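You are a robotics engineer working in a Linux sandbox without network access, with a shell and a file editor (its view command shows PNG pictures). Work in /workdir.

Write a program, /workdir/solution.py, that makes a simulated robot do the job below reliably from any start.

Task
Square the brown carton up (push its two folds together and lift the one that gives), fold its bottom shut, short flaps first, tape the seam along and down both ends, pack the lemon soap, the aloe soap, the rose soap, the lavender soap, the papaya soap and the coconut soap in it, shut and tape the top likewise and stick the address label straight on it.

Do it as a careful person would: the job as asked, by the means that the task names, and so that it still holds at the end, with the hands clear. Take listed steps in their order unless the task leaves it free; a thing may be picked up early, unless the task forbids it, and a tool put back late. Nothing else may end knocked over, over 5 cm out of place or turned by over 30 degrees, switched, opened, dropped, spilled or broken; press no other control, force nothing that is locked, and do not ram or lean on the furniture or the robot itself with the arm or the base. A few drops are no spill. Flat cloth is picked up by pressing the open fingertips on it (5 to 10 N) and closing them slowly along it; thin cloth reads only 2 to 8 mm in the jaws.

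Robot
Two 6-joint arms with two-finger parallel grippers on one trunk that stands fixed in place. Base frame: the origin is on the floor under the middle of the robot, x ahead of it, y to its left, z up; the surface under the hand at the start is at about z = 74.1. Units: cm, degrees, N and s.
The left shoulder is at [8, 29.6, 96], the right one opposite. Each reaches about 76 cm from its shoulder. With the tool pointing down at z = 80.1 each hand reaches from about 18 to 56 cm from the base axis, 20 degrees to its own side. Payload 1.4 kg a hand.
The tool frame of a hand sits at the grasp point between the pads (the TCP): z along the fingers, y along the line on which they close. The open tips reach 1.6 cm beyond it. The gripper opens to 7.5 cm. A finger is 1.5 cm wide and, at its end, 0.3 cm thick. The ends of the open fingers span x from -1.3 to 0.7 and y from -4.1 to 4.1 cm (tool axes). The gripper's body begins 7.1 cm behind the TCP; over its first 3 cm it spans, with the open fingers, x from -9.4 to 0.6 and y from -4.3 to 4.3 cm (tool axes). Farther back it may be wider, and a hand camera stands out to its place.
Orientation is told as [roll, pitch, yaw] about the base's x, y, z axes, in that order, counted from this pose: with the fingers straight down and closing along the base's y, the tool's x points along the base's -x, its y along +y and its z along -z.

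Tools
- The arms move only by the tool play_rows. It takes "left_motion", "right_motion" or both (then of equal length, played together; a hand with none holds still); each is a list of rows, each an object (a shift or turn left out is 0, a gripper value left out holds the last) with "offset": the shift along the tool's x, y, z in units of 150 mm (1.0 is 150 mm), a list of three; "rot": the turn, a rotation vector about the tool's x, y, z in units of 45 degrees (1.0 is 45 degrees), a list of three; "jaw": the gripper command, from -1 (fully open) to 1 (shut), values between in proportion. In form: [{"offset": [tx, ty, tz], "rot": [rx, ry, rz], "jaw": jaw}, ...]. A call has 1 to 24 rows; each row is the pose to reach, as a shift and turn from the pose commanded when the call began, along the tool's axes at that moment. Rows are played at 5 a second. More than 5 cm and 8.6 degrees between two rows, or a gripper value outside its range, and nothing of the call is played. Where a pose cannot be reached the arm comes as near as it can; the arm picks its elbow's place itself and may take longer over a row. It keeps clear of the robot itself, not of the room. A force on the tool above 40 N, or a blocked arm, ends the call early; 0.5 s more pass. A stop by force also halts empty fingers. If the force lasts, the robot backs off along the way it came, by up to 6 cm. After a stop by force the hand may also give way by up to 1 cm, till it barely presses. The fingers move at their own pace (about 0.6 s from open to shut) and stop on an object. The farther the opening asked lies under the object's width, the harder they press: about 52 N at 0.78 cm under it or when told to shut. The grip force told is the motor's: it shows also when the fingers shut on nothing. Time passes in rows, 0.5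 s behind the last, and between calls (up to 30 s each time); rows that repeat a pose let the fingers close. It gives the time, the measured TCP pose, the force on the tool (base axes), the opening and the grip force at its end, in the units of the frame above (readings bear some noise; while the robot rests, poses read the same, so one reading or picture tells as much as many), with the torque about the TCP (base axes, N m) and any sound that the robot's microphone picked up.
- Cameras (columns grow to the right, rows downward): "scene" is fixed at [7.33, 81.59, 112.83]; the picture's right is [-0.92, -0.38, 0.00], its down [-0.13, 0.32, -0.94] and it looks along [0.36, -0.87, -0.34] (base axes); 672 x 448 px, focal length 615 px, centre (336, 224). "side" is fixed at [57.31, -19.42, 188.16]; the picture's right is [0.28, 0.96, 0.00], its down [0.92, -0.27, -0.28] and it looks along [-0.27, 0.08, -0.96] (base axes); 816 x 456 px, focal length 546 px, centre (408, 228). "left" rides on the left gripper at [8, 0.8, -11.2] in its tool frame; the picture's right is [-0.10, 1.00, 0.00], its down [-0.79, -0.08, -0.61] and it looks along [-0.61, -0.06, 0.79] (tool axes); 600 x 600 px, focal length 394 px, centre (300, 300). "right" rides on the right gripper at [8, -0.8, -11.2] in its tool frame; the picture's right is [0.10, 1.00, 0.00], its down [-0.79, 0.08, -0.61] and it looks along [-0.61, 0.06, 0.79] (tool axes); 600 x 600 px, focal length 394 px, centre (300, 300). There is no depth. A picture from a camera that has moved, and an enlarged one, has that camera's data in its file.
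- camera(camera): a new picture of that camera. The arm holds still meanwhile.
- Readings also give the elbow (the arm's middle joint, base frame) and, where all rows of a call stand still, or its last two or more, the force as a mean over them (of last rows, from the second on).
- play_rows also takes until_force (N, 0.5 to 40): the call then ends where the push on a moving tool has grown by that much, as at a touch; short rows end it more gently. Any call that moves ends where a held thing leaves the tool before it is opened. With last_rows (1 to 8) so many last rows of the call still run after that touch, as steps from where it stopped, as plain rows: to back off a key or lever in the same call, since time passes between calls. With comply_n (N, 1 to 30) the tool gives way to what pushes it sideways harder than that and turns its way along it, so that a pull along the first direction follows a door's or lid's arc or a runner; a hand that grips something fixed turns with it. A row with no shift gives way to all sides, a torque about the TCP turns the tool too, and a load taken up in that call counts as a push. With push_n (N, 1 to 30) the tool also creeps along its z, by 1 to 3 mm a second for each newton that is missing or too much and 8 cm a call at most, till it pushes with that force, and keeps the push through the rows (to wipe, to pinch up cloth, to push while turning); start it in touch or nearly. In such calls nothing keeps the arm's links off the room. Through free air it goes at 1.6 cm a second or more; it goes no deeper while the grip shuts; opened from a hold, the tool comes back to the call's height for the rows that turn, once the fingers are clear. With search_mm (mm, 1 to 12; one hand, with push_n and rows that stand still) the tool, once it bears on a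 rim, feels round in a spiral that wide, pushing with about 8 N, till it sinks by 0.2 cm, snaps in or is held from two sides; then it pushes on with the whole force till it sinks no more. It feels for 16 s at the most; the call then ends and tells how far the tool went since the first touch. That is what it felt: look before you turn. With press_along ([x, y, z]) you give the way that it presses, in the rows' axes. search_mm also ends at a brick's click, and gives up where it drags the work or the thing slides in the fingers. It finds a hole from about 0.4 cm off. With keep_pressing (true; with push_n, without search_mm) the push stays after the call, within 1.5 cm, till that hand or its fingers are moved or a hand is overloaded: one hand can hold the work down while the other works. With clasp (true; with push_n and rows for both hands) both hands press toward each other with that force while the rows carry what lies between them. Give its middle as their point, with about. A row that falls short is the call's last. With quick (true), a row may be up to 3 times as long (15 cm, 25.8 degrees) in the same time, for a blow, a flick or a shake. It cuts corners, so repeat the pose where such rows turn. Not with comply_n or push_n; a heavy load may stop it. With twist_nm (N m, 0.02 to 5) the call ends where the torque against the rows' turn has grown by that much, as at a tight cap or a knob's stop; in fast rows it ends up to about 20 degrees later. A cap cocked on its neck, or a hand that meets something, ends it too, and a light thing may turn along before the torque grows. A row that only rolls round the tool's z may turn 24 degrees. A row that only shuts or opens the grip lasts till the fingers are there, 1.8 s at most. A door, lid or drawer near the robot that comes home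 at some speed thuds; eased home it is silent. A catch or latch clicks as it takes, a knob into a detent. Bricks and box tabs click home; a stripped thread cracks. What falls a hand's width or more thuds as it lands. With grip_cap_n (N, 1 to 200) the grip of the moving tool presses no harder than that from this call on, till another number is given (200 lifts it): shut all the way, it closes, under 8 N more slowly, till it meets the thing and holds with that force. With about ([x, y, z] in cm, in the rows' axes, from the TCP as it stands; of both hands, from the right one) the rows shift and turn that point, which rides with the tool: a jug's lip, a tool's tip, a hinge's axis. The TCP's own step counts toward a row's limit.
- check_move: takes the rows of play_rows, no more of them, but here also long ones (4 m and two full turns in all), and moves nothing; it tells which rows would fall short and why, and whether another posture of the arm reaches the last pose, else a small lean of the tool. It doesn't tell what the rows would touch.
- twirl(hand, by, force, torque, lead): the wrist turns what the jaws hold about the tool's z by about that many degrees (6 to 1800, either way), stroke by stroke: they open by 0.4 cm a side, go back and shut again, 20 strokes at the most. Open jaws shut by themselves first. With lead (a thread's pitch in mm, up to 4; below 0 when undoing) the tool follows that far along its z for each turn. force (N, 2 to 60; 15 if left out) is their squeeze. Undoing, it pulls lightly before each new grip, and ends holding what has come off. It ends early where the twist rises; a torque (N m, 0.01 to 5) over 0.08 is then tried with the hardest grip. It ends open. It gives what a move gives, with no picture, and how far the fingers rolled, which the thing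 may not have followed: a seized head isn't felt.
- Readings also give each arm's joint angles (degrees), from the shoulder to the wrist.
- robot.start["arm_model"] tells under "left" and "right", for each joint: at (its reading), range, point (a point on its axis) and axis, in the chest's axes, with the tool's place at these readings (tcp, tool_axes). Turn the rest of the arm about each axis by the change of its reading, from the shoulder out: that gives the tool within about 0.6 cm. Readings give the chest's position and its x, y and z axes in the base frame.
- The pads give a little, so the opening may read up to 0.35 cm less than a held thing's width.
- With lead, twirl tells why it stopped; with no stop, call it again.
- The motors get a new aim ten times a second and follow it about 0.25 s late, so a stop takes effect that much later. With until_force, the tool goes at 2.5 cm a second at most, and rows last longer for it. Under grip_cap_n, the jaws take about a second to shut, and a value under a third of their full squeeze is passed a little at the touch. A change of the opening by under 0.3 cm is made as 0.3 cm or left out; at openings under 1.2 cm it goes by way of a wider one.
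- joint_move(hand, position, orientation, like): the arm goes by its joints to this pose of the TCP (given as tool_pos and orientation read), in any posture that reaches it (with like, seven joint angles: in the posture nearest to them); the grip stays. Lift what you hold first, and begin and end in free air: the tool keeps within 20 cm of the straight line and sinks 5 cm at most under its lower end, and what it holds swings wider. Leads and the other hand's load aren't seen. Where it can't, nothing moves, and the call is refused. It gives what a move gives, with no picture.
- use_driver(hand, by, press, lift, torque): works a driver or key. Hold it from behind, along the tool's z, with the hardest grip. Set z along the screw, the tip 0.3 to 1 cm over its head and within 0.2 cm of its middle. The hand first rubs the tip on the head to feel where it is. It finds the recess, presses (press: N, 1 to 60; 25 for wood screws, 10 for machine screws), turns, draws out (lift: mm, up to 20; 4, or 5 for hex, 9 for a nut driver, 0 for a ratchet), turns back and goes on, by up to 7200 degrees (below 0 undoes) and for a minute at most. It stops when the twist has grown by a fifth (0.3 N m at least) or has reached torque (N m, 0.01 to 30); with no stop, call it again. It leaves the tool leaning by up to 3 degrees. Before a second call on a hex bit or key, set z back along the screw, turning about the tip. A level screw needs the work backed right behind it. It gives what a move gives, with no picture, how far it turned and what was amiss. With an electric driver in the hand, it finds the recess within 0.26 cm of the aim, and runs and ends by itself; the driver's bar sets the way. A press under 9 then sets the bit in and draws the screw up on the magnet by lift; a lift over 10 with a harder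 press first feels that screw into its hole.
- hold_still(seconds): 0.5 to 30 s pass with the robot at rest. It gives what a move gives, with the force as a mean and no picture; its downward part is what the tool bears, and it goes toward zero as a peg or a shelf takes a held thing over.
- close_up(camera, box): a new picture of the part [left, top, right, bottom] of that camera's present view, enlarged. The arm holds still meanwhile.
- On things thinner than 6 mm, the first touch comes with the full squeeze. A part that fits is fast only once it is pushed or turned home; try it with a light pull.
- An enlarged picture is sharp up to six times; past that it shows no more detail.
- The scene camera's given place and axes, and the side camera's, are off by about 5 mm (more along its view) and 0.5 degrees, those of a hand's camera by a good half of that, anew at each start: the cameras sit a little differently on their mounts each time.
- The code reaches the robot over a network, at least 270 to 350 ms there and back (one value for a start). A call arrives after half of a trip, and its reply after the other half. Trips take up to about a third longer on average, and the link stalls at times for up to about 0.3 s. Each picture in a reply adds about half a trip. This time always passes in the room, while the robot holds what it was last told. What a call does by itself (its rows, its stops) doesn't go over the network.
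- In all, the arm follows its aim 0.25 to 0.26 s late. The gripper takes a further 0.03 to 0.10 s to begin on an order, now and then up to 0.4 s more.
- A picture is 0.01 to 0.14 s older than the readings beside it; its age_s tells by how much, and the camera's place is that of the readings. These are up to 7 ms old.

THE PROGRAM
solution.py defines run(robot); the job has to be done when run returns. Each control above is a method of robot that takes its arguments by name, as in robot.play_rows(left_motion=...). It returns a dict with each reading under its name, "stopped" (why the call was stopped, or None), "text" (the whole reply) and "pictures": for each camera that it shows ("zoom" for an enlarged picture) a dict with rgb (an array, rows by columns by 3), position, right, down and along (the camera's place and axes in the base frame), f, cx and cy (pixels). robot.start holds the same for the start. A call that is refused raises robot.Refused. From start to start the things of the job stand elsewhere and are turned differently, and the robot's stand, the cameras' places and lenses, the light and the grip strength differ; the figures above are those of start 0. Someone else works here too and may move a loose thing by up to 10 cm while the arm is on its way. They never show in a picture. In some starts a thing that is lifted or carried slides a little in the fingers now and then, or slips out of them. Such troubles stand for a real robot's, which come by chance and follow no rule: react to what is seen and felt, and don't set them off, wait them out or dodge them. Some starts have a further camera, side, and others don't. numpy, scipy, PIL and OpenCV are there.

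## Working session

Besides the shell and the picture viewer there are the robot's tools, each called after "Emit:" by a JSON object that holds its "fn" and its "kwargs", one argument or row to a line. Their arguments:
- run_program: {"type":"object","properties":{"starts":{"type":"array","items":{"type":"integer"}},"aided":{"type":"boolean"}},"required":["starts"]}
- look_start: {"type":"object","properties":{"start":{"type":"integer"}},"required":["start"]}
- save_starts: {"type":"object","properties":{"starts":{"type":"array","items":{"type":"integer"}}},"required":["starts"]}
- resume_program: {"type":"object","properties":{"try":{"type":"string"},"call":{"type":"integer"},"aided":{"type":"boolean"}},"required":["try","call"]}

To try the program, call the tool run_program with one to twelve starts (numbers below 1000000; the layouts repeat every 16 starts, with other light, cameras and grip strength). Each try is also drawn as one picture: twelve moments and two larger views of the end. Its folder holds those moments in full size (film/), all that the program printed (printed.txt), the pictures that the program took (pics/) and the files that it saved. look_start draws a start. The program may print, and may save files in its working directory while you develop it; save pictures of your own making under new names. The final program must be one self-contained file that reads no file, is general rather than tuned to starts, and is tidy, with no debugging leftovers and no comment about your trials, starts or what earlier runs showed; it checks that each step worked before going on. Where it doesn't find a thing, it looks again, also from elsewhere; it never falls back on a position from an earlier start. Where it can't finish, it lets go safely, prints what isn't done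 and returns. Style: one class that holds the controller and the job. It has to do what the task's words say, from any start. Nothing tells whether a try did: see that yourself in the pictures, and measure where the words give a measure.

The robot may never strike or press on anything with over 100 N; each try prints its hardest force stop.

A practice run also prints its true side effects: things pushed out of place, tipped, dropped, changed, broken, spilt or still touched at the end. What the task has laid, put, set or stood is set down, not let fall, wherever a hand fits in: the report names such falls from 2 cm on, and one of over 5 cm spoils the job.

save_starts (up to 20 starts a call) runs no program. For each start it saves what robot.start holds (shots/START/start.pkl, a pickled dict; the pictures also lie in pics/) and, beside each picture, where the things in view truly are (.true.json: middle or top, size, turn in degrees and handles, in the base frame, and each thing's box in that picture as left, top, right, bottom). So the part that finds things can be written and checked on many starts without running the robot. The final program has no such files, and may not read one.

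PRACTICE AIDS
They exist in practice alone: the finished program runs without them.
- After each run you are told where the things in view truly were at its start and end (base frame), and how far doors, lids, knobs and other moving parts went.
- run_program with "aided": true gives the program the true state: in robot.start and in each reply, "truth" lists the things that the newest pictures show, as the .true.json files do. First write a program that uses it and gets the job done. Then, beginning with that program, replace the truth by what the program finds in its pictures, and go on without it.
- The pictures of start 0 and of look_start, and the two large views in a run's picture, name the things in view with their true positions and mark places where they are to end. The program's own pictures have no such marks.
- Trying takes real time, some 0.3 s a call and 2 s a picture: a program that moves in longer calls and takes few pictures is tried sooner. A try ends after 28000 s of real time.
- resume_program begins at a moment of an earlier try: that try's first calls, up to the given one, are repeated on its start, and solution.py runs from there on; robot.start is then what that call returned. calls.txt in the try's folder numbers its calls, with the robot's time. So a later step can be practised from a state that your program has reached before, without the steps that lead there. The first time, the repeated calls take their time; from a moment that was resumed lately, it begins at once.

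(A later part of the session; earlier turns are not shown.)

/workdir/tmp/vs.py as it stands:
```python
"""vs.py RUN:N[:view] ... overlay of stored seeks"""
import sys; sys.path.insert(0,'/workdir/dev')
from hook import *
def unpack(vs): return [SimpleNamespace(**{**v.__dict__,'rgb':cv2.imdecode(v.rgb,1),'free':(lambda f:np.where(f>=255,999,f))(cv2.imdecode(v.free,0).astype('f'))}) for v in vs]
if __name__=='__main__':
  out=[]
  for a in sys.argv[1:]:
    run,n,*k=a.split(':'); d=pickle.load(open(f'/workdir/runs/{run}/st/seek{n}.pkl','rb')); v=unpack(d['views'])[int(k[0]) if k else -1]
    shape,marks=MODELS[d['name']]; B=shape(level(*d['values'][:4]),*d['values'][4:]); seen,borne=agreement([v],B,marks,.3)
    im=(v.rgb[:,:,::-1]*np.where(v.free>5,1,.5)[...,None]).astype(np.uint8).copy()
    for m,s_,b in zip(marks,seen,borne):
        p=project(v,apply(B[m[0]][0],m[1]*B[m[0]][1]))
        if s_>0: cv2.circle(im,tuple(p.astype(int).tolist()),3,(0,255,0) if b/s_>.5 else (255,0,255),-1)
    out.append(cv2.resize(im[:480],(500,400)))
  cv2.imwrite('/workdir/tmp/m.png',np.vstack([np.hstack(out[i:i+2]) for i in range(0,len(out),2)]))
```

Emit:
{"fn": "run_program", "kwargs": {
  "starts": [104,110,112,113,114,115,116,117],
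  "aided": false
}}

```text
start 104: the program ran to its end; ended at 2339 s after 1153 calls; force stops 0; side effects: none; picture: runs/093_start104/film.png
truly, at the start (base frame, cm): brown carton middle [44.8, 3.8, 73.8], turned -92.0 degrees; lemon soap middle [54.9, 39.3, 76.1], turned -79.0 degrees; brown carton inside top [40.3, 3.9, 81.9], turned -92.0 degrees; aloe soap middle [56.7, 30.8, 76.1], turned -79.0 degrees; rose soap middle [64.6, 41.3, 76.1], turned -79.0 degrees; lavender soap middle [66.4, 32.8, 76.1], turned -79.0 degrees; papaya soap middle [74.3, 43.2, 76.1], turned -79.0 degrees; coconut soap middle [76.1, 34.7, 76.1], turned -79.0 degrees; address label middle [47.0, -47.2, 82.2], turned -92.0 degrees; brown carton front bottom flap middle [35.7, 4.1, 73.8], turned to 0.0 degrees (shut 90.0, open 0.0); brown carton left bottom flap middle [36.2, 7.1, 74.4], turned to 0.0 degrees (shut 90.0, open 0.0); brown carton back bottom flap middle [35.1, -11.9, 74.7], turned to 0.0 degrees (shut 90.0, open 0.0); brown carton right bottom flap middle [35.4, -14.9, 74.0], turned to -0.0 degrees (shut 90.0, open 0.0); brown carton left wall middle [44.9, 6.8, 74.4], turned to 2.0 degrees (shut 90.0, open 0.0); brown carton back wall middle [44.2, -12.2, 74.7], turned to 178.0 degrees (shut 90.0, open 0.0); brown carton right wall middle [44.1, -15.2, 74.0], turned to 2.0 degrees (shut 90.0, open 0.0)
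truly, at the end (base frame, cm): brown carton middle [46.4, -4.7, 78.8], turned -50.0 degrees; lemon soap middle [46.4, -11.9, 75.7], turned -141.0 degrees; brown carton inside top [40.1, -9.9, 74.4], turned -50.0 degrees; aloe soap middle [41.0, -16.0, 75.7], turned -141.0 degrees; rose soap middle [40.9, -6.0, 75.7], turned -141.0 degrees; lavender soap middle [35.4, -9.4, 75.7], turned -142.0 degrees; papaya soap middle [44.1, -9.1, 78.5], turned -141.0 degrees; coconut soap middle [38.5, -13.6, 78.5], turned -137.0 degrees; address label middle [37.1, -12.4, 84.1], turned 39.0 degrees; brown carton back top flap middle [36.9, -12.6, 83.9], turned to 90.2 degrees (shut 90.0, open 0.0); brown carton back wall middle [33.8, -15.2, 78.8], turned to 90.1 degrees (shut 90.0, open 0.0); brown carton right top flap middle [44.7, -15.4, 83.5], turned to 89.9 degrees (shut 90.0, open 0.0); red tape gun middle [45.0, -33.3, 77.6], turned -2.0 degrees; brown carton right wall middle [47.3, -18.5, 78.8], turned to 89.9 degrees (shut 90.0, open 0.0); packing tool board middle [45.8, -40.8, 74.1], turned -92.0 degrees; brown carton front top flap middle [43.3, -7.3, 83.9], turned to 90.2 degrees (shut 90.0, open 0.0)
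truly, parts that move: brown carton front bottom flap turns from 90 (shut) to 0 (open) degrees: 0 at the start, 0 to 90.6 on the way, 90 at the end; brown carton left bottom flap turns from 90 (shut) to 0 (open) degrees: 0 at the start, -1.5 to 160.7 on the way, 89.7 at the end; brown carton back bottom flap turns from 90 (shut) to 0 (open) degrees: 0 at the start, -15.1 to 90.4 on the way, 90 at the end; brown carton right bottom flap turns from 90 (shut) to 0 (open) degrees: -0 at the start, -0.9 to 153.6 on the way, 89.7 at the end; brown carton left wall turns from 90 (shut) to 0 (open) degrees: 2 at the start, 2 to 135 on the way, 89.9 at the end; brown carton back wall turns from 90 (shut) to 0 (open) degrees: 178 at the start, 45 to 178 on the way, 90.1 at the end; brown carton right wall turns from 90 (shut) to 0 (open) degrees: 2 at the start, 2 to 135 on the way, 89.9 at the end; brown carton left top flap turns from 90 (shut) to 0 (open) degrees: 0 at the start, -0.6 to 140.7 on the way, 89.9 at the end
pack: stopped in row 3 (left hand): the held thing left the tool; the commanded pose is now the measured one

start 110: the program ran to its end; ended at 2057 s after 1013 calls; force stops 0; side effects: lavender soap was let fall 2 cm into its place; picture: runs/093_start110/film.png
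truly, at the start (base frame, cm): brown carton middle [44.8, 6.3, 75.2], turned -96.0 degrees; lemon soap middle [48.6, 46.8, 77.7], turned -123.0 degrees; brown carton inside top [40.3, 6.7, 83.4], turned -96.0 degrees; aloe soap middle [43.2, 38.7, 77.7], turned -123.0 degrees; rose soap middle [57.1, 41.2, 77.7], turned -123.0 degrees; lavender soap middle [51.8, 33.1, 77.7], turned -123.0 degrees; papaya soap middle [65.6, 35.5, 77.7], turned -123.0 degrees; coconut soap middle [60.3, 27.5, 77.7], turned -123.0 degrees; address label middle [42.0, -45.6, 83.7], turned -95.0 degrees; brown carton back bottom flap middle [34.0, -8.7, 76.2], turned to 0.0 degrees (shut 90.0, open 0.0); brown carton front bottom flap middle [35.7, 7.2, 75.2], turned to 0.0 degrees (shut 90.0, open 0.0); brown carton left bottom flap middle [36.4, 10.2, 75.9], turned to 0.0 degrees (shut 90.0, open 0.0); brown carton right bottom flap middle [34.1, -11.7, 75.5], turned to -0.0 degrees (shut 90.0, open 0.0); brown carton back wall middle [43.1, -9.6, 76.2], turned to 178.0 degrees (shut 90.0, open 0.0); brown carton left wall middle [45.1, 9.3, 75.9], turned to 2.0 degrees (shut 90.0, open 0.0); brown carton right wall middle [42.7, -12.7, 75.5], turned to 2.0 degrees (shut 90.0, open 0.0)
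truly, at the end (base frame, cm): brown carton middle [47.0, -1.3, 80.3], turned -45.0 degrees; lemon soap middle [47.8, -8.2, 77.3], turned -138.0 degrees; brown carton inside top [41.2, -7.1, 75.8], turned -45.0 degrees; aloe soap middle [43.1, -13.1, 77.3], turned -137.0 degrees; rose soap middle [41.4, -2.9, 77.3], turned -136.0 degrees; lavender soap middle [36.4, -7.3, 77.3], turned -137.0 degrees; papaya soap middle [44.5, -5.7, 80.3], turned -133.0 degrees; coconut soap middle [39.5, -10.7, 80.3], turned -133.0 degrees; address label middle [38.0, -9.9, 85.6], turned 45.0 degrees; red tape gun middle [42.2, -31.8, 79.1], turned -5.0 degrees; brown carton back top flap middle [38.3, -10.1, 85.4], turned to 90.2 degrees (shut 90.0, open 0.0); packing tool board middle [41.0, -39.1, 75.6], turned -95.0 degrees; brown carton back wall middle [35.5, -13.0, 80.3], turned to 90.2 degrees (shut 90.0, open 0.0); label feeder middle [44.6, -45.8, 79.9], turned -95.0 degrees; brown carton right top flap middle [46.3, -12.2, 85.0], turned to 89.9 degrees (shut 90.0, open 0.0); brown carton right wall middle [49.2, -15.0, 80.3], turned to 89.8 degrees (shut 90.0, open 0.0)
truly, parts that move: brown carton back bottom flap turns from 90 (shut) to 0 (open) degrees: 0 at the start, -9.9 to 90.4 on the way, 90 at the end; brown carton front bottom flap turns from 90 (shut) to 0 (open) degrees: 0 at the start, -0.6 to 90.5 on the way, 90 at the end; brown carton left bottom flap turns from 90 (shut) to 0 (open) degrees: 0 at the start, -0.7 to 163.1 on the way, 89.7 at the end; brown carton right bottom flap turns from 90 (shut) to 0 (open) degrees: -0 at the start, -1.2 to 151.9 on the way, 89.7 at the end; brown carton back wall turns from 90 (shut) to 0 (open) degrees: 178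 at the start, 45 to 178 on the way, 90.2 at the end; brown carton left wall turns from 90 (shut) to 0 (open) degrees: 2 at the start, 2 to 135 on the way, 89.8 at the end; brown carton right wall turns from 90 (shut) to 0 (open) degrees: 2 at the start, 2 to 135 on the way, 89.8 at the end; brown carton left top flap turns from 90 (shut) to 0 (open) degrees: 0 at the start, -0.1 to 138.9 on the way, 89.9 at the end
pack: the fingers don't get down round the lavender

start 112: the program ran to its end; ended at 2034 s after 986 calls; force stops 0; side effects: none; picture: runs/093_start112/film.png
truly, at the start (base frame, cm): brown carton middle [34.5, -7.9, 74.3], turned -96.0 degrees; lemon soap middle [43.6, 34.5, 76.6], turned 170.0 degrees; brown carton inside top [30.0, -7.5, 82.4], turned -96.0 degrees; aloe soap middle [35.3, 36.0, 76.6], turned 170.0 degrees; rose soap middle [41.8, 24.1, 76.6], turned 170.0 degrees; lavender soap middle [33.5, 25.5, 76.6], turned 170.0 degrees; papaya soap middle [40.0, 13.7, 76.6], turned 170.0 degrees; coconut soap middle [31.7, 15.1, 76.6], turned 170.0 degrees; address label middle [43.1, -58.7, 82.7], turned -84.0 degrees; soap board middle [37.7, 25.4, 74.6], turned 170.0 degrees; brown carton left bottom flap middle [26.1, -4.1, 74.9], turned to 0.0 degrees (shut 90.0, open 0.0); brown carton front bottom flap middle [25.4, -7.0, 74.3], turned to 0.0 degrees (shut 90.0, open 0.0); brown carton left wall middle [34.8, -5.0, 74.9], turned to 2.0 degrees (shut 90.0, open 0.0); brown carton back bottom flap middle [23.7, -22.9, 75.2], turned to 0.0 degrees (shut 90.0, open 0.0); brown carton back wall middle [32.8, -23.9, 75.2], turned to 178.0 degrees (shut 90.0, open 0.0); brown carton left top flap middle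 [43.5, -5.9, 74.9], turned to 0.0 degrees (shut 90.0, open 0.0)
truly, at the end (base frame, cm): brown carton middle [46.1, -3.7, 79.3], turned -48.0 degrees; lemon soap middle [47.3, -12.2, 76.2], turned 42.0 degrees; brown carton inside top [40.0, -9.2, 74.9], turned -48.0 degrees; aloe soap middle [42.2, -15.6, 76.2], turned 42.0 degrees; rose soap middle [42.5, -6.7, 76.2], turned -136.0 degrees; papaya soap middle [44.7, -9.5, 79.1], turned -139.0 degrees; coconut soap middle [39.3, -12.6, 79.1], turned -146.0 degrees; address label middle [37.1, -11.6, 84.6], turned 42.0 degrees; brown carton back top flap middle [37.0, -11.9, 84.4], turned to 90.2 degrees (shut 90.0, open 0.0); brown carton back wall middle [33.9, -14.6, 79.3], turned to 90.2 degrees (shut 90.0, open 0.0); soap board middle [37.7, 25.4, 74.6], turned 170.0 degrees; brown carton right top flap middle [44.8, -14.5, 84.0], turned to 89.9 degrees (shut 90.0, open 0.0); red tape gun middle [39.3, -45.1, 78.1], turned 5.0 degrees; brown carton right wall middle [47.5, -17.5, 79.3], turned to 89.8 degrees (shut 90.0, open 0.0); brown carton left top flap middle [35.3, -3.8, 84.0], turned to 89.9 degrees (shut 90.0, open 0.0); brown carton front top flap middle [43.1, -6.4, 84.4], turned to 90.2 degrees (shut 90.0, open 0.0)
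truly, parts that move: brown carton left bottom flap turns from 90 (shut) to 0 (open) degrees: 0 at the start, -0.8 to 155.7 on the way, 89.7 at the end; brown carton front bottom flap turns from 90 (shut) to 0 (open) degrees: 0 at the start, 0 to 90.5 on the way, 90 at the end; brown carton left wall turns from 90 (shut) to 0 (open) degrees: 2 at the start, 2 to 135 on the way, 89.8 at the end; brown carton back bottom flap turns from 90 (shut) to 0 (open) degrees: 0 at the start, -17.4 to 90.5 on the way, 90 at the end; brown carton back wall turns from 90 (shut) to 0 (open) degrees: 178 at the start, 45 to 178 on the way, 90.2 at the end; brown carton left top flap turns from 90 (shut) to 0 (open) degrees: 0 at the start, -2.6 to 140.4 on the way, 89.9 at the end; brown carton front top flap turns from 90 (shut) to 0 (open) degrees: 0 at the start, -0.4 to 90.3 on the way, 90.2 at the end; brown carton back top flap turns from 90 (shut) to 0 (open) degrees: 0 at the start, -0.1 to 90.3 on the way, 90.2 at the end
pack: the rose has moved

start 113: the program ran to its end; ended at 1996 s after 960 calls; force stops 0; side effects: none; picture: runs/093_start113/film.png
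truly, at the start (base frame, cm): brown carton middle [48.4, -2.2, 75.5], turned -97.0 degrees; lemon soap middle [60.5, 26.4, 77.8], turned 79.0 degrees; brown carton inside top [44.0, -1.7, 83.7], turned -97.0 degrees; aloe soap middle [62.3, 35.5, 77.8], turned 79.0 degrees; rose soap middle [50.5, 28.4, 77.8], turned 79.0 degrees; lavender soap middle [52.3, 37.5, 77.8], turned 79.0 degrees; papaya soap middle [40.5, 30.5, 77.8], turned 79.0 degrees; coconut soap middle [42.4, 39.5, 77.8], turned 79.0 degrees; address label middle [48.8, -55.4, 83.9], turned -89.0 degrees; brown carton left bottom flap middle [40.1, 1.8, 76.2], turned to 0.0 degrees (shut 90.0, open 0.0); brown carton front bottom flap middle [39.4, -1.1, 75.5], turned to 0.0 degrees (shut 90.0, open 0.0); brown carton back bottom flap middle [37.4, -17.0, 76.4], turned to 0.0 degrees (shut 90.0, open 0.0); brown carton left wall middle [48.8, 0.8, 76.2], turned to 2.0 degrees (shut 90.0, open 0.0); brown carton back wall middle [46.5, -18.1, 76.4], turned to 178.0 degrees (shut 90.0, open 0.0); brown carton left top flap middle [57.5, -0.3, 76.2], turned to 0.0 degrees (shut 90.0, open 0.0); brown carton front top flap middle [57.5, -3.4, 75.5], turned to 0.0 degrees (shut 90.0, open 0.0)
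truly, at the end (base frame, cm): brown carton middle [48.1, -2.8, 80.6], turned -47.0 degrees; lemon soap middle [48.1, -9.9, 77.5], turned 42.0 degrees; aloe soap middle [44.0, -14.6, 77.5], turned 41.0 degrees; rose soap middle [43.0, -4.2, 77.4], turned 41.0 degrees; lavender soap middle [37.4, -8.1, 77.5], turned 40.0 degrees; papaya soap middle [45.9, -7.7, 80.4], turned 42.0 degrees; coconut soap middle [41.1, -12.0, 80.4], turned 42.0 degrees; address label middle [38.9, -10.5, 85.8], turned 43.0 degrees; brown carton back top flap middle [39.0, -11.1, 85.6], turned to 90.2 degrees (shut 90.0, open 0.0); brown carton back wall middle [36.0, -13.8, 80.6], turned to 90.1 degrees (shut 90.0, open 0.0); brown carton right top flap middle [46.9, -13.5, 85.2], turned to 89.9 degrees (shut 90.0, open 0.0); red tape gun middle [46.8, -41.5, 79.3], turned -2.0 degrees; brown carton right wall middle [49.6, -16.5, 80.6], turned to 89.9 degrees (shut 90.0, open 0.0); brown carton left top flap middle [37.2, -3.1, 85.2], turned to 89.9 degrees (shut 90.0, open 0.0); soap board middle [52.0, 32.9, 75.8], turned 79.0 degrees; brown carton back bottom flap middle [39.0, -11.1, 75.5], turned to 90.0 degrees (shut 90.0, open 0.0)
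truly, parts that move: brown carton left bottom flap turns from 90 (shut) to 0 (open) degrees: 0 at the start, -0.6 to 154.1 on the way, 89.7 at the end; brown carton front bottom flap turns from 90 (shut) to 0 (open) degrees: 0 at the start, 0 to 90.5 on the way, 90 at the end; brown carton back bottom flap turns from 90 (shut) to 0 (open) degrees: 0 at the start, -6.2 to 90.4 on the way, 90 at the end; brown carton left wall turns from 90 (shut) to 0 (open) degrees: 2 at the start, 2 to 135 on the way, 89.9 at the end; brown carton back wall turns from 90 (shut) to 0 (open) degrees: 178 at the start, 45 to 178 on the way, 90.1 at the end; brown carton left top flap turns from 90 (shut) to 0 (open) degrees: 0 at the start, -0.2 to 139.4 on the way, 89.9 at the end; brown carton front top flap turns from 90 (shut) to 0 (open) degrees: 0 at the start, -1.9 to 90.3 on the way, 90.2 at the end; brown carton right bottom flap turns from 90 (shut) to 0 (open) degrees: -0 at the start, -3.4 to 153.9 on the way, 89.7 at the end

start 114: the program ran to its end; ended at 2018 s after 977 calls; force stops 0; side effects: none; picture: runs/093_start114/film.png
truly, at the start (base frame, cm): brown carton middle [36.7, 3.6, 75.1], turned -76.0 degrees; lemon soap middle [55.4, 43.3, 77.6], turned 154.0 degrees; brown carton inside top [32.4, 2.5, 83.3], turned -76.0 degrees; aloe soap middle [47.7, 47.1, 77.6], turned 154.0 degrees; rose soap middle [51.0, 34.2, 77.6], turned 154.0 degrees; lavender soap middle [43.3, 38.0, 77.6], turned 154.0 degrees; papaya soap middle [46.5, 25.2, 77.6], turned 154.0 degrees; coconut soap middle [38.8, 28.9, 77.6], turned 154.0 degrees; address label middle [41.7, -47.0, 83.6], turned -92.0 degrees; brown carton left bottom flap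 middle [27.5, 4.4, 75.8], turned to 0.0 degrees (shut 90.0, open 0.0); brown carton front bottom flap middle [27.9, 1.4, 75.1], turned to 0.0 degrees (shut 90.0, open 0.0); brown carton left wall middle [36.0, 6.6, 75.8], turned to 2.0 degrees (shut 90.0, open 0.0); brown carton back bottom flap middle [31.8, -14.1, 76.1], turned to 0.0 degrees (shut 90.0, open 0.0); brown carton back wall middle [40.7, -11.8, 76.1], turned to 178.0 degrees (shut 90.0, open 0.0); brown carton left top flap middle [44.5, 8.7, 75.8], turned to 0.0 degrees (shut 90.0, open 0.0); brown carton front top flap middle [45.6, 5.9, 75.1], turned to 0.0 degrees (shut 90.0, open 0.0)
truly, at the end (base frame, cm): brown carton middle [46.7, -3.0, 80.2], turned -46.0 degrees; lemon soap middle [47.0, -10.2, 77.1], turned 44.0 degrees; brown carton inside top [40.9, -8.7, 75.7], turned -46.0 degrees; aloe soap middle [42.7, -14.7, 77.1], turned 44.0 degrees; rose soap middle [41.5, -4.9, 77.1], turned 43.0 degrees; lavender soap middle [36.2, -8.7, 77.1], turned 42.0 degrees; papaya soap middle [45.0, -8.2, 80.1], turned 41.0 degrees; coconut soap middle [40.2, -12.1, 80.1], turned 41.0 degrees; address label middle [38.3, -11.4, 85.4], turned 45.0 degrees; red tape gun middle [40.9, -32.9, 78.9], turned -2.0 degrees; brown carton back top flap middle [37.9, -11.6, 85.2], turned to 90.2 degrees (shut 90.0, open 0.0); brown carton back wall middle [35.0, -14.4, 80.2], turned to 90.1 degrees (shut 90.0, open 0.0); packing tool board middle [40.4, -40.5, 75.5], turned -92.0 degrees; brown carton right top flap middle [45.8, -13.8, 84.9], turned to 89.9 degrees (shut 90.0, open 0.0); label feeder middle [44.3, -47.0, 79.8], turned -92.0 degrees; soap board middle [47.4, 36.6, 75.5], turned 154.0 degrees
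truly, parts that move: brown carton left bottom flap turns from 90 (shut) to 0 (open) degrees: 0 at the start, -0.6 to 156 on the way, 89.7 at the end; brown carton front bottom flap turns from 90 (shut) to 0 (open) degrees: 0 at the start, -0.4 to 90.4 on the way, 90 at the end; brown carton left wall turns from 90 (shut) to 0 (open) degrees: 2 at the start, 2 to 135 on the way, 89.9 at the end; brown carton back bottom flap turns from 90 (shut) to 0 (open) degrees: 0 at the start, -12.7 to 90.4 on the way, 90 at the end; brown carton back wall turns from 90 (shut) to 0 (open) degrees: 178 at the start, 45 to 178 on the way, 90.1 at the end; brown carton left top flap turns from 90 (shut) to 0 (open) degrees: 0 at the start, -1.1 to 139.3 on the way, 89.9 at the end; brown carton front top flap turns from 90 (shut) to 0 (open) degrees: 0 at the start, 0 to 90.3 on the way, 90.2 at the end; brown carton back top flap turns from 90 (shut) to 0 (open) degrees: 0 at the start, 0 to 90.3 on the way, 90.2 at the end

start 115: the program ran to its end; ended at 1996 s after 970 calls; force stops 0; side effects: none; picture: runs/093_start115/film.png
truly, at the start (base frame, cm): brown carton middle [43.3, 10.5, 74.8], turned -99.0 degrees; lemon soap middle [63.7, 38.4, 77.2], turned 95.0 degrees; brown carton inside top [38.8, 11.2, 83.0], turned -99.0 degrees; aloe soap middle [62.9, 47.3, 77.2], turned 95.0 degrees; rose soap middle [53.7, 37.4, 77.2], turned 95.0 degrees; lavender soap middle [52.9, 46.4, 77.2], turned 95.0 degrees; papaya soap middle [43.7, 36.5, 77.2], turned 95.0 degrees; coconut soap middle [42.9, 45.5, 77.2], turned 95.0 degrees; address label middle [51.0, -40.3, 83.2], turned -88.0 degrees; brown carton back bottom flap middle [31.8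, -3.9, 75.7], turned to 0.0 degrees (shut 90.0, open 0.0); brown carton right bottom flap middle [31.8, -7.0, 75.1], turned to -0.0 degrees (shut 90.0, open 0.0); brown carton back wall middle [40.9, -5.3, 75.7], turned to 178.0 degrees (shut 90.0, open 0.0); brown carton front bottom flap middle [34.2, 11.9, 74.8], turned to 0.0 degrees (shut 90.0, open 0.0); brown carton left bottom flap middle [35.1, 14.8, 75.5], turned to 0.0 degrees (shut 90.0, open 0.0); brown carton left wall middle [43.7, 13.5, 75.5], turned to 2.0 degrees (shut 90.0, open 0.0); brown carton back top flap middle [49.9, -6.7, 75.7], turned to 0.0 degrees (shut 90.0, open 0.0)
truly, at the end (base frame, cm): brown carton middle [47.4, 3.5, 79.8], turned -41.0 degrees; lemon soap middle [48.7, -4.0, 76.9], turned 48.0 degrees; aloe soap middle [44.4, -8.8, 76.9], turned 49.0 degrees; rose soap middle [42.5, 1.6, 76.9], turned 51.0 degrees; lavender soap middle [37.1, -3.0, 76.9], turned 49.0 degrees; papaya soap middle [46.4, -0.9, 80.1], turned 46.0 degrees; coconut soap middle [41.5, -6.1, 80.1], turned 45.0 degrees; address label middle [39.6, -5.9, 85.1], turned 50.0 degrees; red tape gun middle [48.5, -26.6, 78.6], turned 1.0 degrees; brown carton back wall middle [36.7, -9.0, 79.8], turned to 90.1 degrees (shut 90.0, open 0.0); brown carton back top flap middle [39.4, -5.9, 84.9], turned to 90.2 degrees (shut 90.0, open 0.0); packing tool board middle [49.2, -33.9, 75.2], turned -88.0 degrees; label feeder middle [53.6, -40.2, 79.5], turned -88.0 degrees; brown carton left wall middle [33.5, 4.5, 79.8], turned to 89.9 degrees (shut 90.0, open 0.0); brown carton left top flap middle [36.6, 1.9, 84.5], turned to 90.0 degrees (shut 90.0, open 0.0); brown carton right top flap middle [47.4, -7.4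, 84.5], turned to 89.9 degrees (shut 90.0, open 0.0)
truly, parts that move: brown carton back bottom flap turns from 90 (shut) to 0 (open) degrees: 0 at the start, -13.7 to 90.5 on the way, 90 at the end; brown carton right bottom flap turns from 90 (shut) to 0 (open) degrees: -0 at the start, -2.2 to 154.2 on the way, 89.7 at the end; brown carton back wall turns from 90 (shut) to 0 (open) degrees: 178 at the start, 45 to 178 on the way, 90.1 at the end; brown carton front bottom flap turns from 90 (shut) to 0 (open) degrees: 0 at the start, 0 to 90.6 on the way, 90 at the end; brown carton left bottom flap turns from 90 (shut) to 0 (open) degrees: 0 at the start, -0.2 to 162.2 on the way, 89.7 at the end; brown carton left wall turns from 90 (shut) to 0 (open) degrees: 2 at the start, 2 to 135 on the way, 89.9 at the end; brown carton back top flap turns from 90 (shut) to 0 (open) degrees: 0 at the start, -2.5 to 90.3 on the way, 90.2 at the end; brown carton left top flap turns from 90 (shut) to 0 (open) degrees: 0 at the start, -1 to 136.8 on the way, 90 at the end

start 116: the program ran to its end; ended at 2720 s after 1124 calls; force stops 0; side effects: aloe soap was let fall 4 cm into its place; picture: runs/093_start116/film.png
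truly, at the start (base frame, cm): brown carton middle [26.9, 0.6, 75.4], turned -80.0 degrees; lemon soap middle [45.7, 28.5, 77.9], turned 75.0 degrees; brown carton inside top [22.5, -0.2, 83.6], turned -80.0 degrees; aloe soap middle [48.0, 37.5, 77.9], turned 75.0 degrees; rose soap middle [35.2, 31.2, 77.9], turned 75.0 degrees; lavender soap middle [37.6, 40.3, 77.9], turned 75.0 degrees; papaya soap middle [24.8, 34.0, 77.9], turned 75.0 degrees; coconut soap middle [27.2, 43.0, 77.9], turned 75.0 degrees; address label middle [41.1, -50.8, 83.8], turned -84.0 degrees; brown carton left wall middle [26.4, 3.5, 76.1], turned to 2.0 degrees (shut 90.0, open 0.0); soap board middle [37.0, 35.6, 75.8], turned 75.0 degrees; brown carton left top flap middle [35.0, 5.0, 76.1], turned to 0.0 degrees (shut 90.0, open 0.0); brown carton left bottom flap middle [17.8, 2.1, 76.1], turned to 0.0 degrees (shut 90.0, open 0.0); brown carton front top flap middle [35.9, 2.1, 75.4], turned to 0.0 degrees (shut 90.0, open 0.0); brown carton front bottom flap middle [17.9, -1.0, 75.4], turned to 0.0 degrees (shut 90.0, open 0.0); brown carton back wall middle [29.6, -15.2, 76.3], turned to 178.0 degrees (shut 90.0, open 0.0)
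truly, at the end (base frame, cm): brown carton middle [40.9, 6.1, 80.4], turned -46.0 degrees; lemon soap middle [41.6, -2.3, 77.5], turned 44.0 degrees; brown carton inside top [35.0, 0.5, 76.0], turned -46.0 degrees; aloe soap middle [48.3, 32.5, 79.9], turned 69.0 degrees; rose soap middle [35.2, 31.2, 77.9], turned 75.0 degrees; lavender soap middle [37.6, 40.3, 77.9], turned 75.0 degrees; papaya soap middle [27.7, 32.9, 77.9], turned 75.0 degrees; coconut soap middle [27.2, 43.0, 77.9], turned 75.0 degrees; address label middle [41.1, -50.8, 83.8], turned -84.0 degrees; red tape gun middle [30.9, -41.3, 79.2], turned 35.0 degrees; brown carton left top flap middle [27.3, 8.5, 89.2], turned to -1.0 degrees (shut 90.0, open 0.0); soap board middle [37.0, 35.6, 75.8], turned 75.0 degrees; brown carton back top flap middle [29.4, -5.4, 89.6], turned to 1.4 degrees (shut 90.0, open 0.0); packing tool board middle [38.9, -44.6, 75.8], turned -84.0 degrees; brown carton right top flap middle [42.9, -7.8, 89.2], turned to -0.6 degrees (shut 90.0, open 0.0); brown carton front top flap middle [40.9, 6.1, 89.6], turned to -0.2 degrees (shut 90.0, open 0.0)
truly, parts that move: brown carton left wall turns from 90 (shut) to 0 (open) degrees: 2 at the start, 2 to 135 on the way, 88.7 at the end; brown carton left top flap turns from 90 (shut) to 0 (open) degrees: 0 at the start, -1.1 to 0 on the way, -1 at the end; brown carton left bottom flap turns from 90 (shut) to 0 (open) degrees: 0 at the start, -0.7 to 158.2 on the way, 93.1 at the end; brown carton front top flap turns from 90 (shut) to 0 (open) degrees: 0 at the start, -0.2 to 1.3 on the way, -0.2 at the end; brown carton front bottom flap turns from 90 (shut) to 0 (open) degrees: 0 at the start, 0 to 90.5 on the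 way, 90.3 at the end; brown carton back wall turns from 90 (shut) to 0 (open) degrees: 178 at the start, 45 to 178 on the way, 91.3 at the end; brown carton back top flap turns from 90 (shut) to 0 (open) degrees: 0 at the start, 0 to 1.9 on the way, 1.4 at the end; brown carton back bottom flap turns from 90 (shut) to 0 (open) degrees: 0 at the start, -12.8 to 90.4 on the way, 90.3 at the end
pack: stopped in row 5 (left hand): the held thing left the tool; the commanded pose is now the measured one
recover: the aloe can't be found
recover: the aloe can't be found
recover: the aloe can't be found
recover: the aloe can't be found
pack: the aloe has moved
recover: the aloe can't be found
recover: the aloe can't be found
recover: the aloe can't be found
recover: the aloe can't be found
recover: the aloe can't be found
recover: the aloe can't be found
recover: the aloe can't be found
recover: the aloe can't be found
recover: the aloe can't be found
recover: the aloe can't be found
recover: the aloe can't be found
recover: the aloe can't be found
recover: the aloe can't be found
recover: the aloe can't be found
recover: the aloe can't be found
Stopped: recover keeps failing. Not done: the aloe soap, the rose soap, the lavender soap, the papaya soap, the coconut soap, the top, the label.

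start 117: the program ran to its end; ended at 2183 s after 1029 calls; force stops 0; side effects: none; picture: runs/093_start117/film.png
truly, at the start (base frame, cm): brown carton middle [44.4, -14.1, 75.0], turned -109.0 degrees; lemon soap middle [59.7, 28.3, 77.4], turned -178.0 degrees; brown carton inside top [40.2, -12.6, 83.2], turned -109.0 degrees; aloe soap middle [50.2, 28.0, 77.4], turned -178.0 degrees; rose soap middle [60.0, 18.2, 77.4], turned -178.0 degrees; lavender soap middle [50.5, 17.9, 77.4], turned -178.0 degrees; papaya soap middle [60.3, 8.2, 77.4], turned -178.0 degrees; coconut soap middle [50.8, 7.9, 77.4], turned -178.0 degrees; address label middle [45.0, -67.9, 83.4], turned -80.0 degrees; brown carton left bottom flap middle [37.2, -8.3, 75.7], turned to 0.0 degrees (shut 90.0, open 0.0); brown carton front bottom flap middle [35.8, -11.0, 75.0], turned to 0.0 degrees (shut 90.0, open 0.0); brown carton left wall middle [45.4, -11.2, 75.7], turned to 2.0 degrees (shut 90.0, open 0.0); brown carton back bottom flap middle [30.5, -26.1, 75.9], turned to 0.0 degrees (shut 90.0, open 0.0); brown carton right bottom flap middle [29.8, -29.1, 75.3], turned to -0.0 degrees (shut 90.0, open 0.0); brown carton back wall middle [39.1, -29.2, 75.9], turned to 178.0 degrees (shut 90.0, open 0.0); brown carton left top flap middle [53.7, -14.2, 75.7], turned to 0.0 degrees (shut 90.0, open 0.0)
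truly, at the end (base frame, cm): brown carton middle [47.2, -2.6, 80.1], turned -47.0 degrees; lemon soap middle [48.4, -11.2, 77.0], turned -138.0 degrees; brown carton inside top [41.2, -8.3, 75.6], turned -47.0 degrees; aloe soap middle [43.9, -15.3, 77.0], turned 41.0 degrees; rose soap middle [42.9, -6.1, 76.8], turned -135.0 degrees; lavender soap middle [38.7, -10.2, 76.9], turned -136.0 degrees; papaya soap middle [45.1, -7.9, 79.8], turned -138.0 degrees; coconut soap middle [41.2, -11.8, 79.8], turned -135.0 degrees; address label middle [38.2, -11.0, 85.3], turned 42.0 degrees; brown carton back top flap middle [38.2, -11.1, 85.1], turned to 90.2 degrees (shut 90.0, open 0.0); brown carton back wall middle [35.3, -13.9, 80.1], turned to 90.1 degrees (shut 90.0, open 0.0); brown carton right top flap middle [46.1, -13.4, 84.7], turned to 89.9 degrees (shut 90.0, open 0.0); brown carton right wall middle [48.9, -16.4, 80.1], turned to 89.9 degrees (shut 90.0, open 0.0); brown carton left top flap middle [36.3, -3.1, 84.3], turned to 96.8 degrees (shut 90.0, open 0.0); brown carton front top flap middle [44.2, -5.4, 85.1], turned to 90.2 degrees (shut 90.0, open 0.0); red tape gun middle [41.0, -55.0, 78.8], turned 8.0 degrees
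truly, parts that move: brown carton left bottom flap turns from 90 (shut) to 0 (open) degrees: 0 at the start, -1.4 to 154.3 on the way, 89.7 at the end; brown carton front bottom flap turns from 90 (shut) to 0 (open) degrees: 0 at the start, 0 to 90.5 on the way, 90 at the end; brown carton left wall turns from 90 (shut) to 0 (open) degrees: 2 at the start, 2 to 135 on the way, 89.9 at the end; brown carton back bottom flap turns from 90 (shut) to 0 (open) degrees: 0 at the start, -10.4 to 90.4 on the way, 90 at the end; brown carton right bottom flap turns from 90 (shut) to 0 (open) degrees: -0 at the start, -3.6 to 153.5 on the way, 89.7 at the end; brown carton back wall turns from 90 (shut) to 0 (open) degrees: 178 at the start, 45 to 178 on the way, 90.1 at the end; brown carton left top flap turns from 90 (shut) to 0 (open) degrees: 0 at the start, -1.5 to 165.3 on the way, 96.8 at the end; brown carton front top flap turns from 90 (shut) to 0 (open) degrees: 0 at the start, -0.6 to 90.3 on the way, 90.2 at the end
pack: stopped in row 1 (left hand): the held thing left the tool; the commanded pose is now the measured one
```

```bash
cd /workdir; grep -n -B6 -A3 "held thing left" runs/093_start116/log.txt | cut -c1-150 | head -10; grep -n "SEEK aloe\|TROUBLE\|^carry" runs/093_start116/log.txt | cut -c1-110 | awk 'NR<16 || (NR>36 && NR<58)'
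```

```text
426-#506 t1136 settle<steer |L [45.6 37.9 82.4] e[0.2 0.1 0.6] F[0 0 0] w6.5  
427-#507 t1138 steer<pick_up |L [45.7 37.9 80.9] e[0.3 0.1 0.7] F[1 1 0] w6.5  
428-#508 t1139 pick_up<take_soap |L [45.7 37.9 79.4] e[0.2 0.1 0.7] F[0 0 0] w6.5  
429-#509 t1141 grip<pick_up |L [45.6 38. 79.3] e[0.2 0.1 0.6] F[0 0 2] w4.5  
430-#510 t1143 pick_up<take_soap |L [45.3 37.9 81.2] e[-0.3 -0. -0.8] F[0 0 -1] w4.5  
431-#511 t1144 take_soap<pack |L [45.3 37.9 86. ] e[-0.2 -0. -0.9] F[-1 1 -2] w4.5  
432:#512 t1147 travel<put_in |L [47.2 25.3 91.8] e[1.6 -12.6 4.8] F[1 0 0] w0.0 stopped in row 5 (left hand): the held thing left the tool; the comman
433:#512 TROUBLE stopped in row 5 (left hand): the held thing left the tool; the commanded pose is now the measured one
434-#512 STEP recover
435-#513 t1149 withdraw<free_hand |R [27.9 -32.3 106.8] e[-0.1 -0.1 -0.4] F[-1 0 -1] w0.0  
39:#61 SEEK aloe [ 48.   37.4  79.4 -14.4   4.5   0. ] q0.92 
393:carry lemon [-2.2 13.4 -0.6 -0.9  2.6 -4.6] 3.1
422:carry aloe [-2.  13.7 -0.1 -0.9  2.7  5.9] 3.2
424:#504 SEEK aloe [ 48.1  37.2  79.4 -14.9   4.5   0. ] q1.00 
433:#512 TROUBLE stopped in row 5 (left hand): the held thing left the tool; the commanded pose is now the mea
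441:#523 SEEK aloe [  48.1   31.7   82.9 -110.9    4.5  -46.8] q0.58 
443:#525 SEEK aloe [  47.9   31.5   82.5 -111.9    4.5  -41.6] q0.54 
445:#527 SEEK aloe [48.2 31.7 82.7 67.5  4.4 79.1] q0.56 
447:#530 SEEK aloe [48.2 31.8 83.1 71.7  4.4 79.1] q0.51 
449:#532 SEEK aloe [  35.3   31.1   79.4 -194.7    4.5    1.9] q0.67 
451:#535 SEEK aloe [  35.2   31.    79.2 -194.7    4.5    1.9] q0.67 
453:#537 SEEK aloe [47.8 31.4 83.4 68.8  4.4 48. ] q0.56 
455:#539 SEEK aloe [47.9 31.5 83.  66.2  4.4 44.8] q0.51 
457:#541 TROUBLE the aloe can't be found
465:#552 SEEK aloe [  48.1   31.7   83.  -111.7    4.5  -61. ] q0.58 
521:#625 SEEK aloe [  47.9   31.4   83.2 -113.7    4.5   44.6] q0.54 
523:#627 SEEK aloe [  48.2   32.    82.6 -113.     4.5   46.8] q0.63 
525:#630 SEEK aloe [ 27.6  32.7  79.2 -15.7   4.5  -4.7] q0.65 
527:#633 SEEK aloe [ 27.7  32.7  79.3 -14.5   4.5  -5. ] q0.66 
529:#636 TROUBLE the aloe can't be found
537:#647 SEEK aloe [48.1 31.6 83.  68.7  4.4 70. ] q0.60 
539:#650 SEEK aloe [48.  31.4 82.6 68.6  4.4 63.7] q0.51 
541:#653 SEEK aloe [ 35.2  31.1  79.2 -13.8   4.5  23.4] q0.66 
543:#656 SEEK aloe [ 35.2  30.8  79.1 -15.6   4.5  24.1] q0.64 
545:#658 SEEK aloe [  27.8   32.7   79.6 -195.7    4.4  176. ] q0.66 
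547:#661 SEEK aloe [  27.5   32.7   79.7 -196.8    4.4  175.3] q0.66 
549:#663 SEEK aloe [ 48.   31.6  83.1  68.3   4.5 -87.7] q0.55 
551:#665 SEEK aloe [ 45.2  28.4  82.6  63.3   4.5 -87.3] q0.72 
558:carry aloe [-1.8 15.1  0.6 -0.2  2.6  1.6] 2.6
560:#676 SEEK aloe [ 48.6  32.4  82.6  67.9   4.5 -87.3] q0.75 
561:#676 TROUBLE the aloe has moved
569:#686 SEEK aloe [ 49.1  32.6  81.3  64.1   4.5 -78.1] q0.48 
571:#688 SEEK aloe [ 47.2  28.7  81.7  69.8   4.5 -84.2] q0.64 
573:#690 SEEK aloe [ 48.9  32.6  81.3  62.5   4.4 -96.5] q0.48 
575:#693 SEEK aloe [  46.7   33.5   81.4   76.     4.4 -105.8] q0.56 
577:#695 SEEK aloe [49.  32.9 81.7 66.6  4.4 12.3] q0.47 
```

```bash
cd /workdir && python3 tmp/vs.py 093_start116:523:0 093_start116:523:1 093_start116:525 093_start116:676; grep -h "held thing left" runs/0[89]*/log.txt | grep -v TROUBLE | cut -c1-75; grep -c "held thing left" runs/0{84,87,89,90,92,93}_*/log.txt | grep -v ":0" | tr '\n' ' '; ls -d runs/0{84,87,89,90,92,93}_* | wc -l
```

```text
#73 t113 take_label<run |R [34.2 -41.4 85.8] e[-0.1 0.3 0.6] F[-1 0 0] w1.6
#703 t1498 travel<carry_to |L [54.9 28.1 89.9] e[21.2 25.2 -17. ] F[0 0 0] 
#695 t1532 pick_up<take_soap |L [22. 34.6 81.7] e[-0.2 -0.1 2.6] F[-1 0 0] 
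#696 t1533 withdraw<free_hand |R [28.6 -31.9 101.6] e[-0.4 0. 0.5] F[0 0 0]
#790 t1745 take_soap<pack |L [23.2 36.6 82.2] e[-0.3 -0. 0.2] F[0 1 0] w0.0
#576 t1379 take_soap<pack |L [49. 46.1 85.7] e[-0.3 -0.1 4.4] F[-2 0 -1] w1
#548 t1335 pick_up<take_soap |L [34.5 31.9 81.9] e[-0.1 -0.2 2.7] F[-1 0 0]
#642 t1555 travel<pack |L [39.7 18.5 98.9] e[16.3 -16.3 11.7] F[0 1 -1] w0.
#471 t1117 take_soap<pack |L [36.9 29.7 81.2] e[-0.4 0.1 0. ] F[1 0 0] w0.0
#508 t1065 take_soap<pack |L [44.7 25.7 85.6] e[-0.2 0. 4.5] F[-1 1 -1] w0.
#568 t1195 take_soap<pack |L [41.2 37.6 85.8] e[-0.2 -0. 4.5] F[1 1 0] w0.5
#373 t796 tape<attempt |R [24.7 -46.9 93.2] e[0.3 1. 12.3] F[0 0 0] w0.0 st
#652 t1358 take_soap<pack |L [62.7 32.5 84.1] e[-1.4 -0. 4.8] F[-1 0 -1] w0
#512 t1147 travel<put_in |L [47.2 25.3 91.8] e[1.6 -12.6 4.8] F[1 0 0] w0.0
#672 t1424 travel<put_in |L [50.3 12.5 85.5] e[-0.1 0. -0.6] F[0 0 -1] w0.0
runs/084_start52/log.txt:6 runs/087_start83/log.txt:2 runs/087_start84/log.txt:4 runs/087_start95/log.txt:2 runs/089_start83/log.txt:1 runs/089_start95/log.txt:4 runs/092_start110/log.txt:2 runs/093_start104/log.txt:2 runs/093_start116/log.txt:2 runs/093_start117/log.txt:2 50
```

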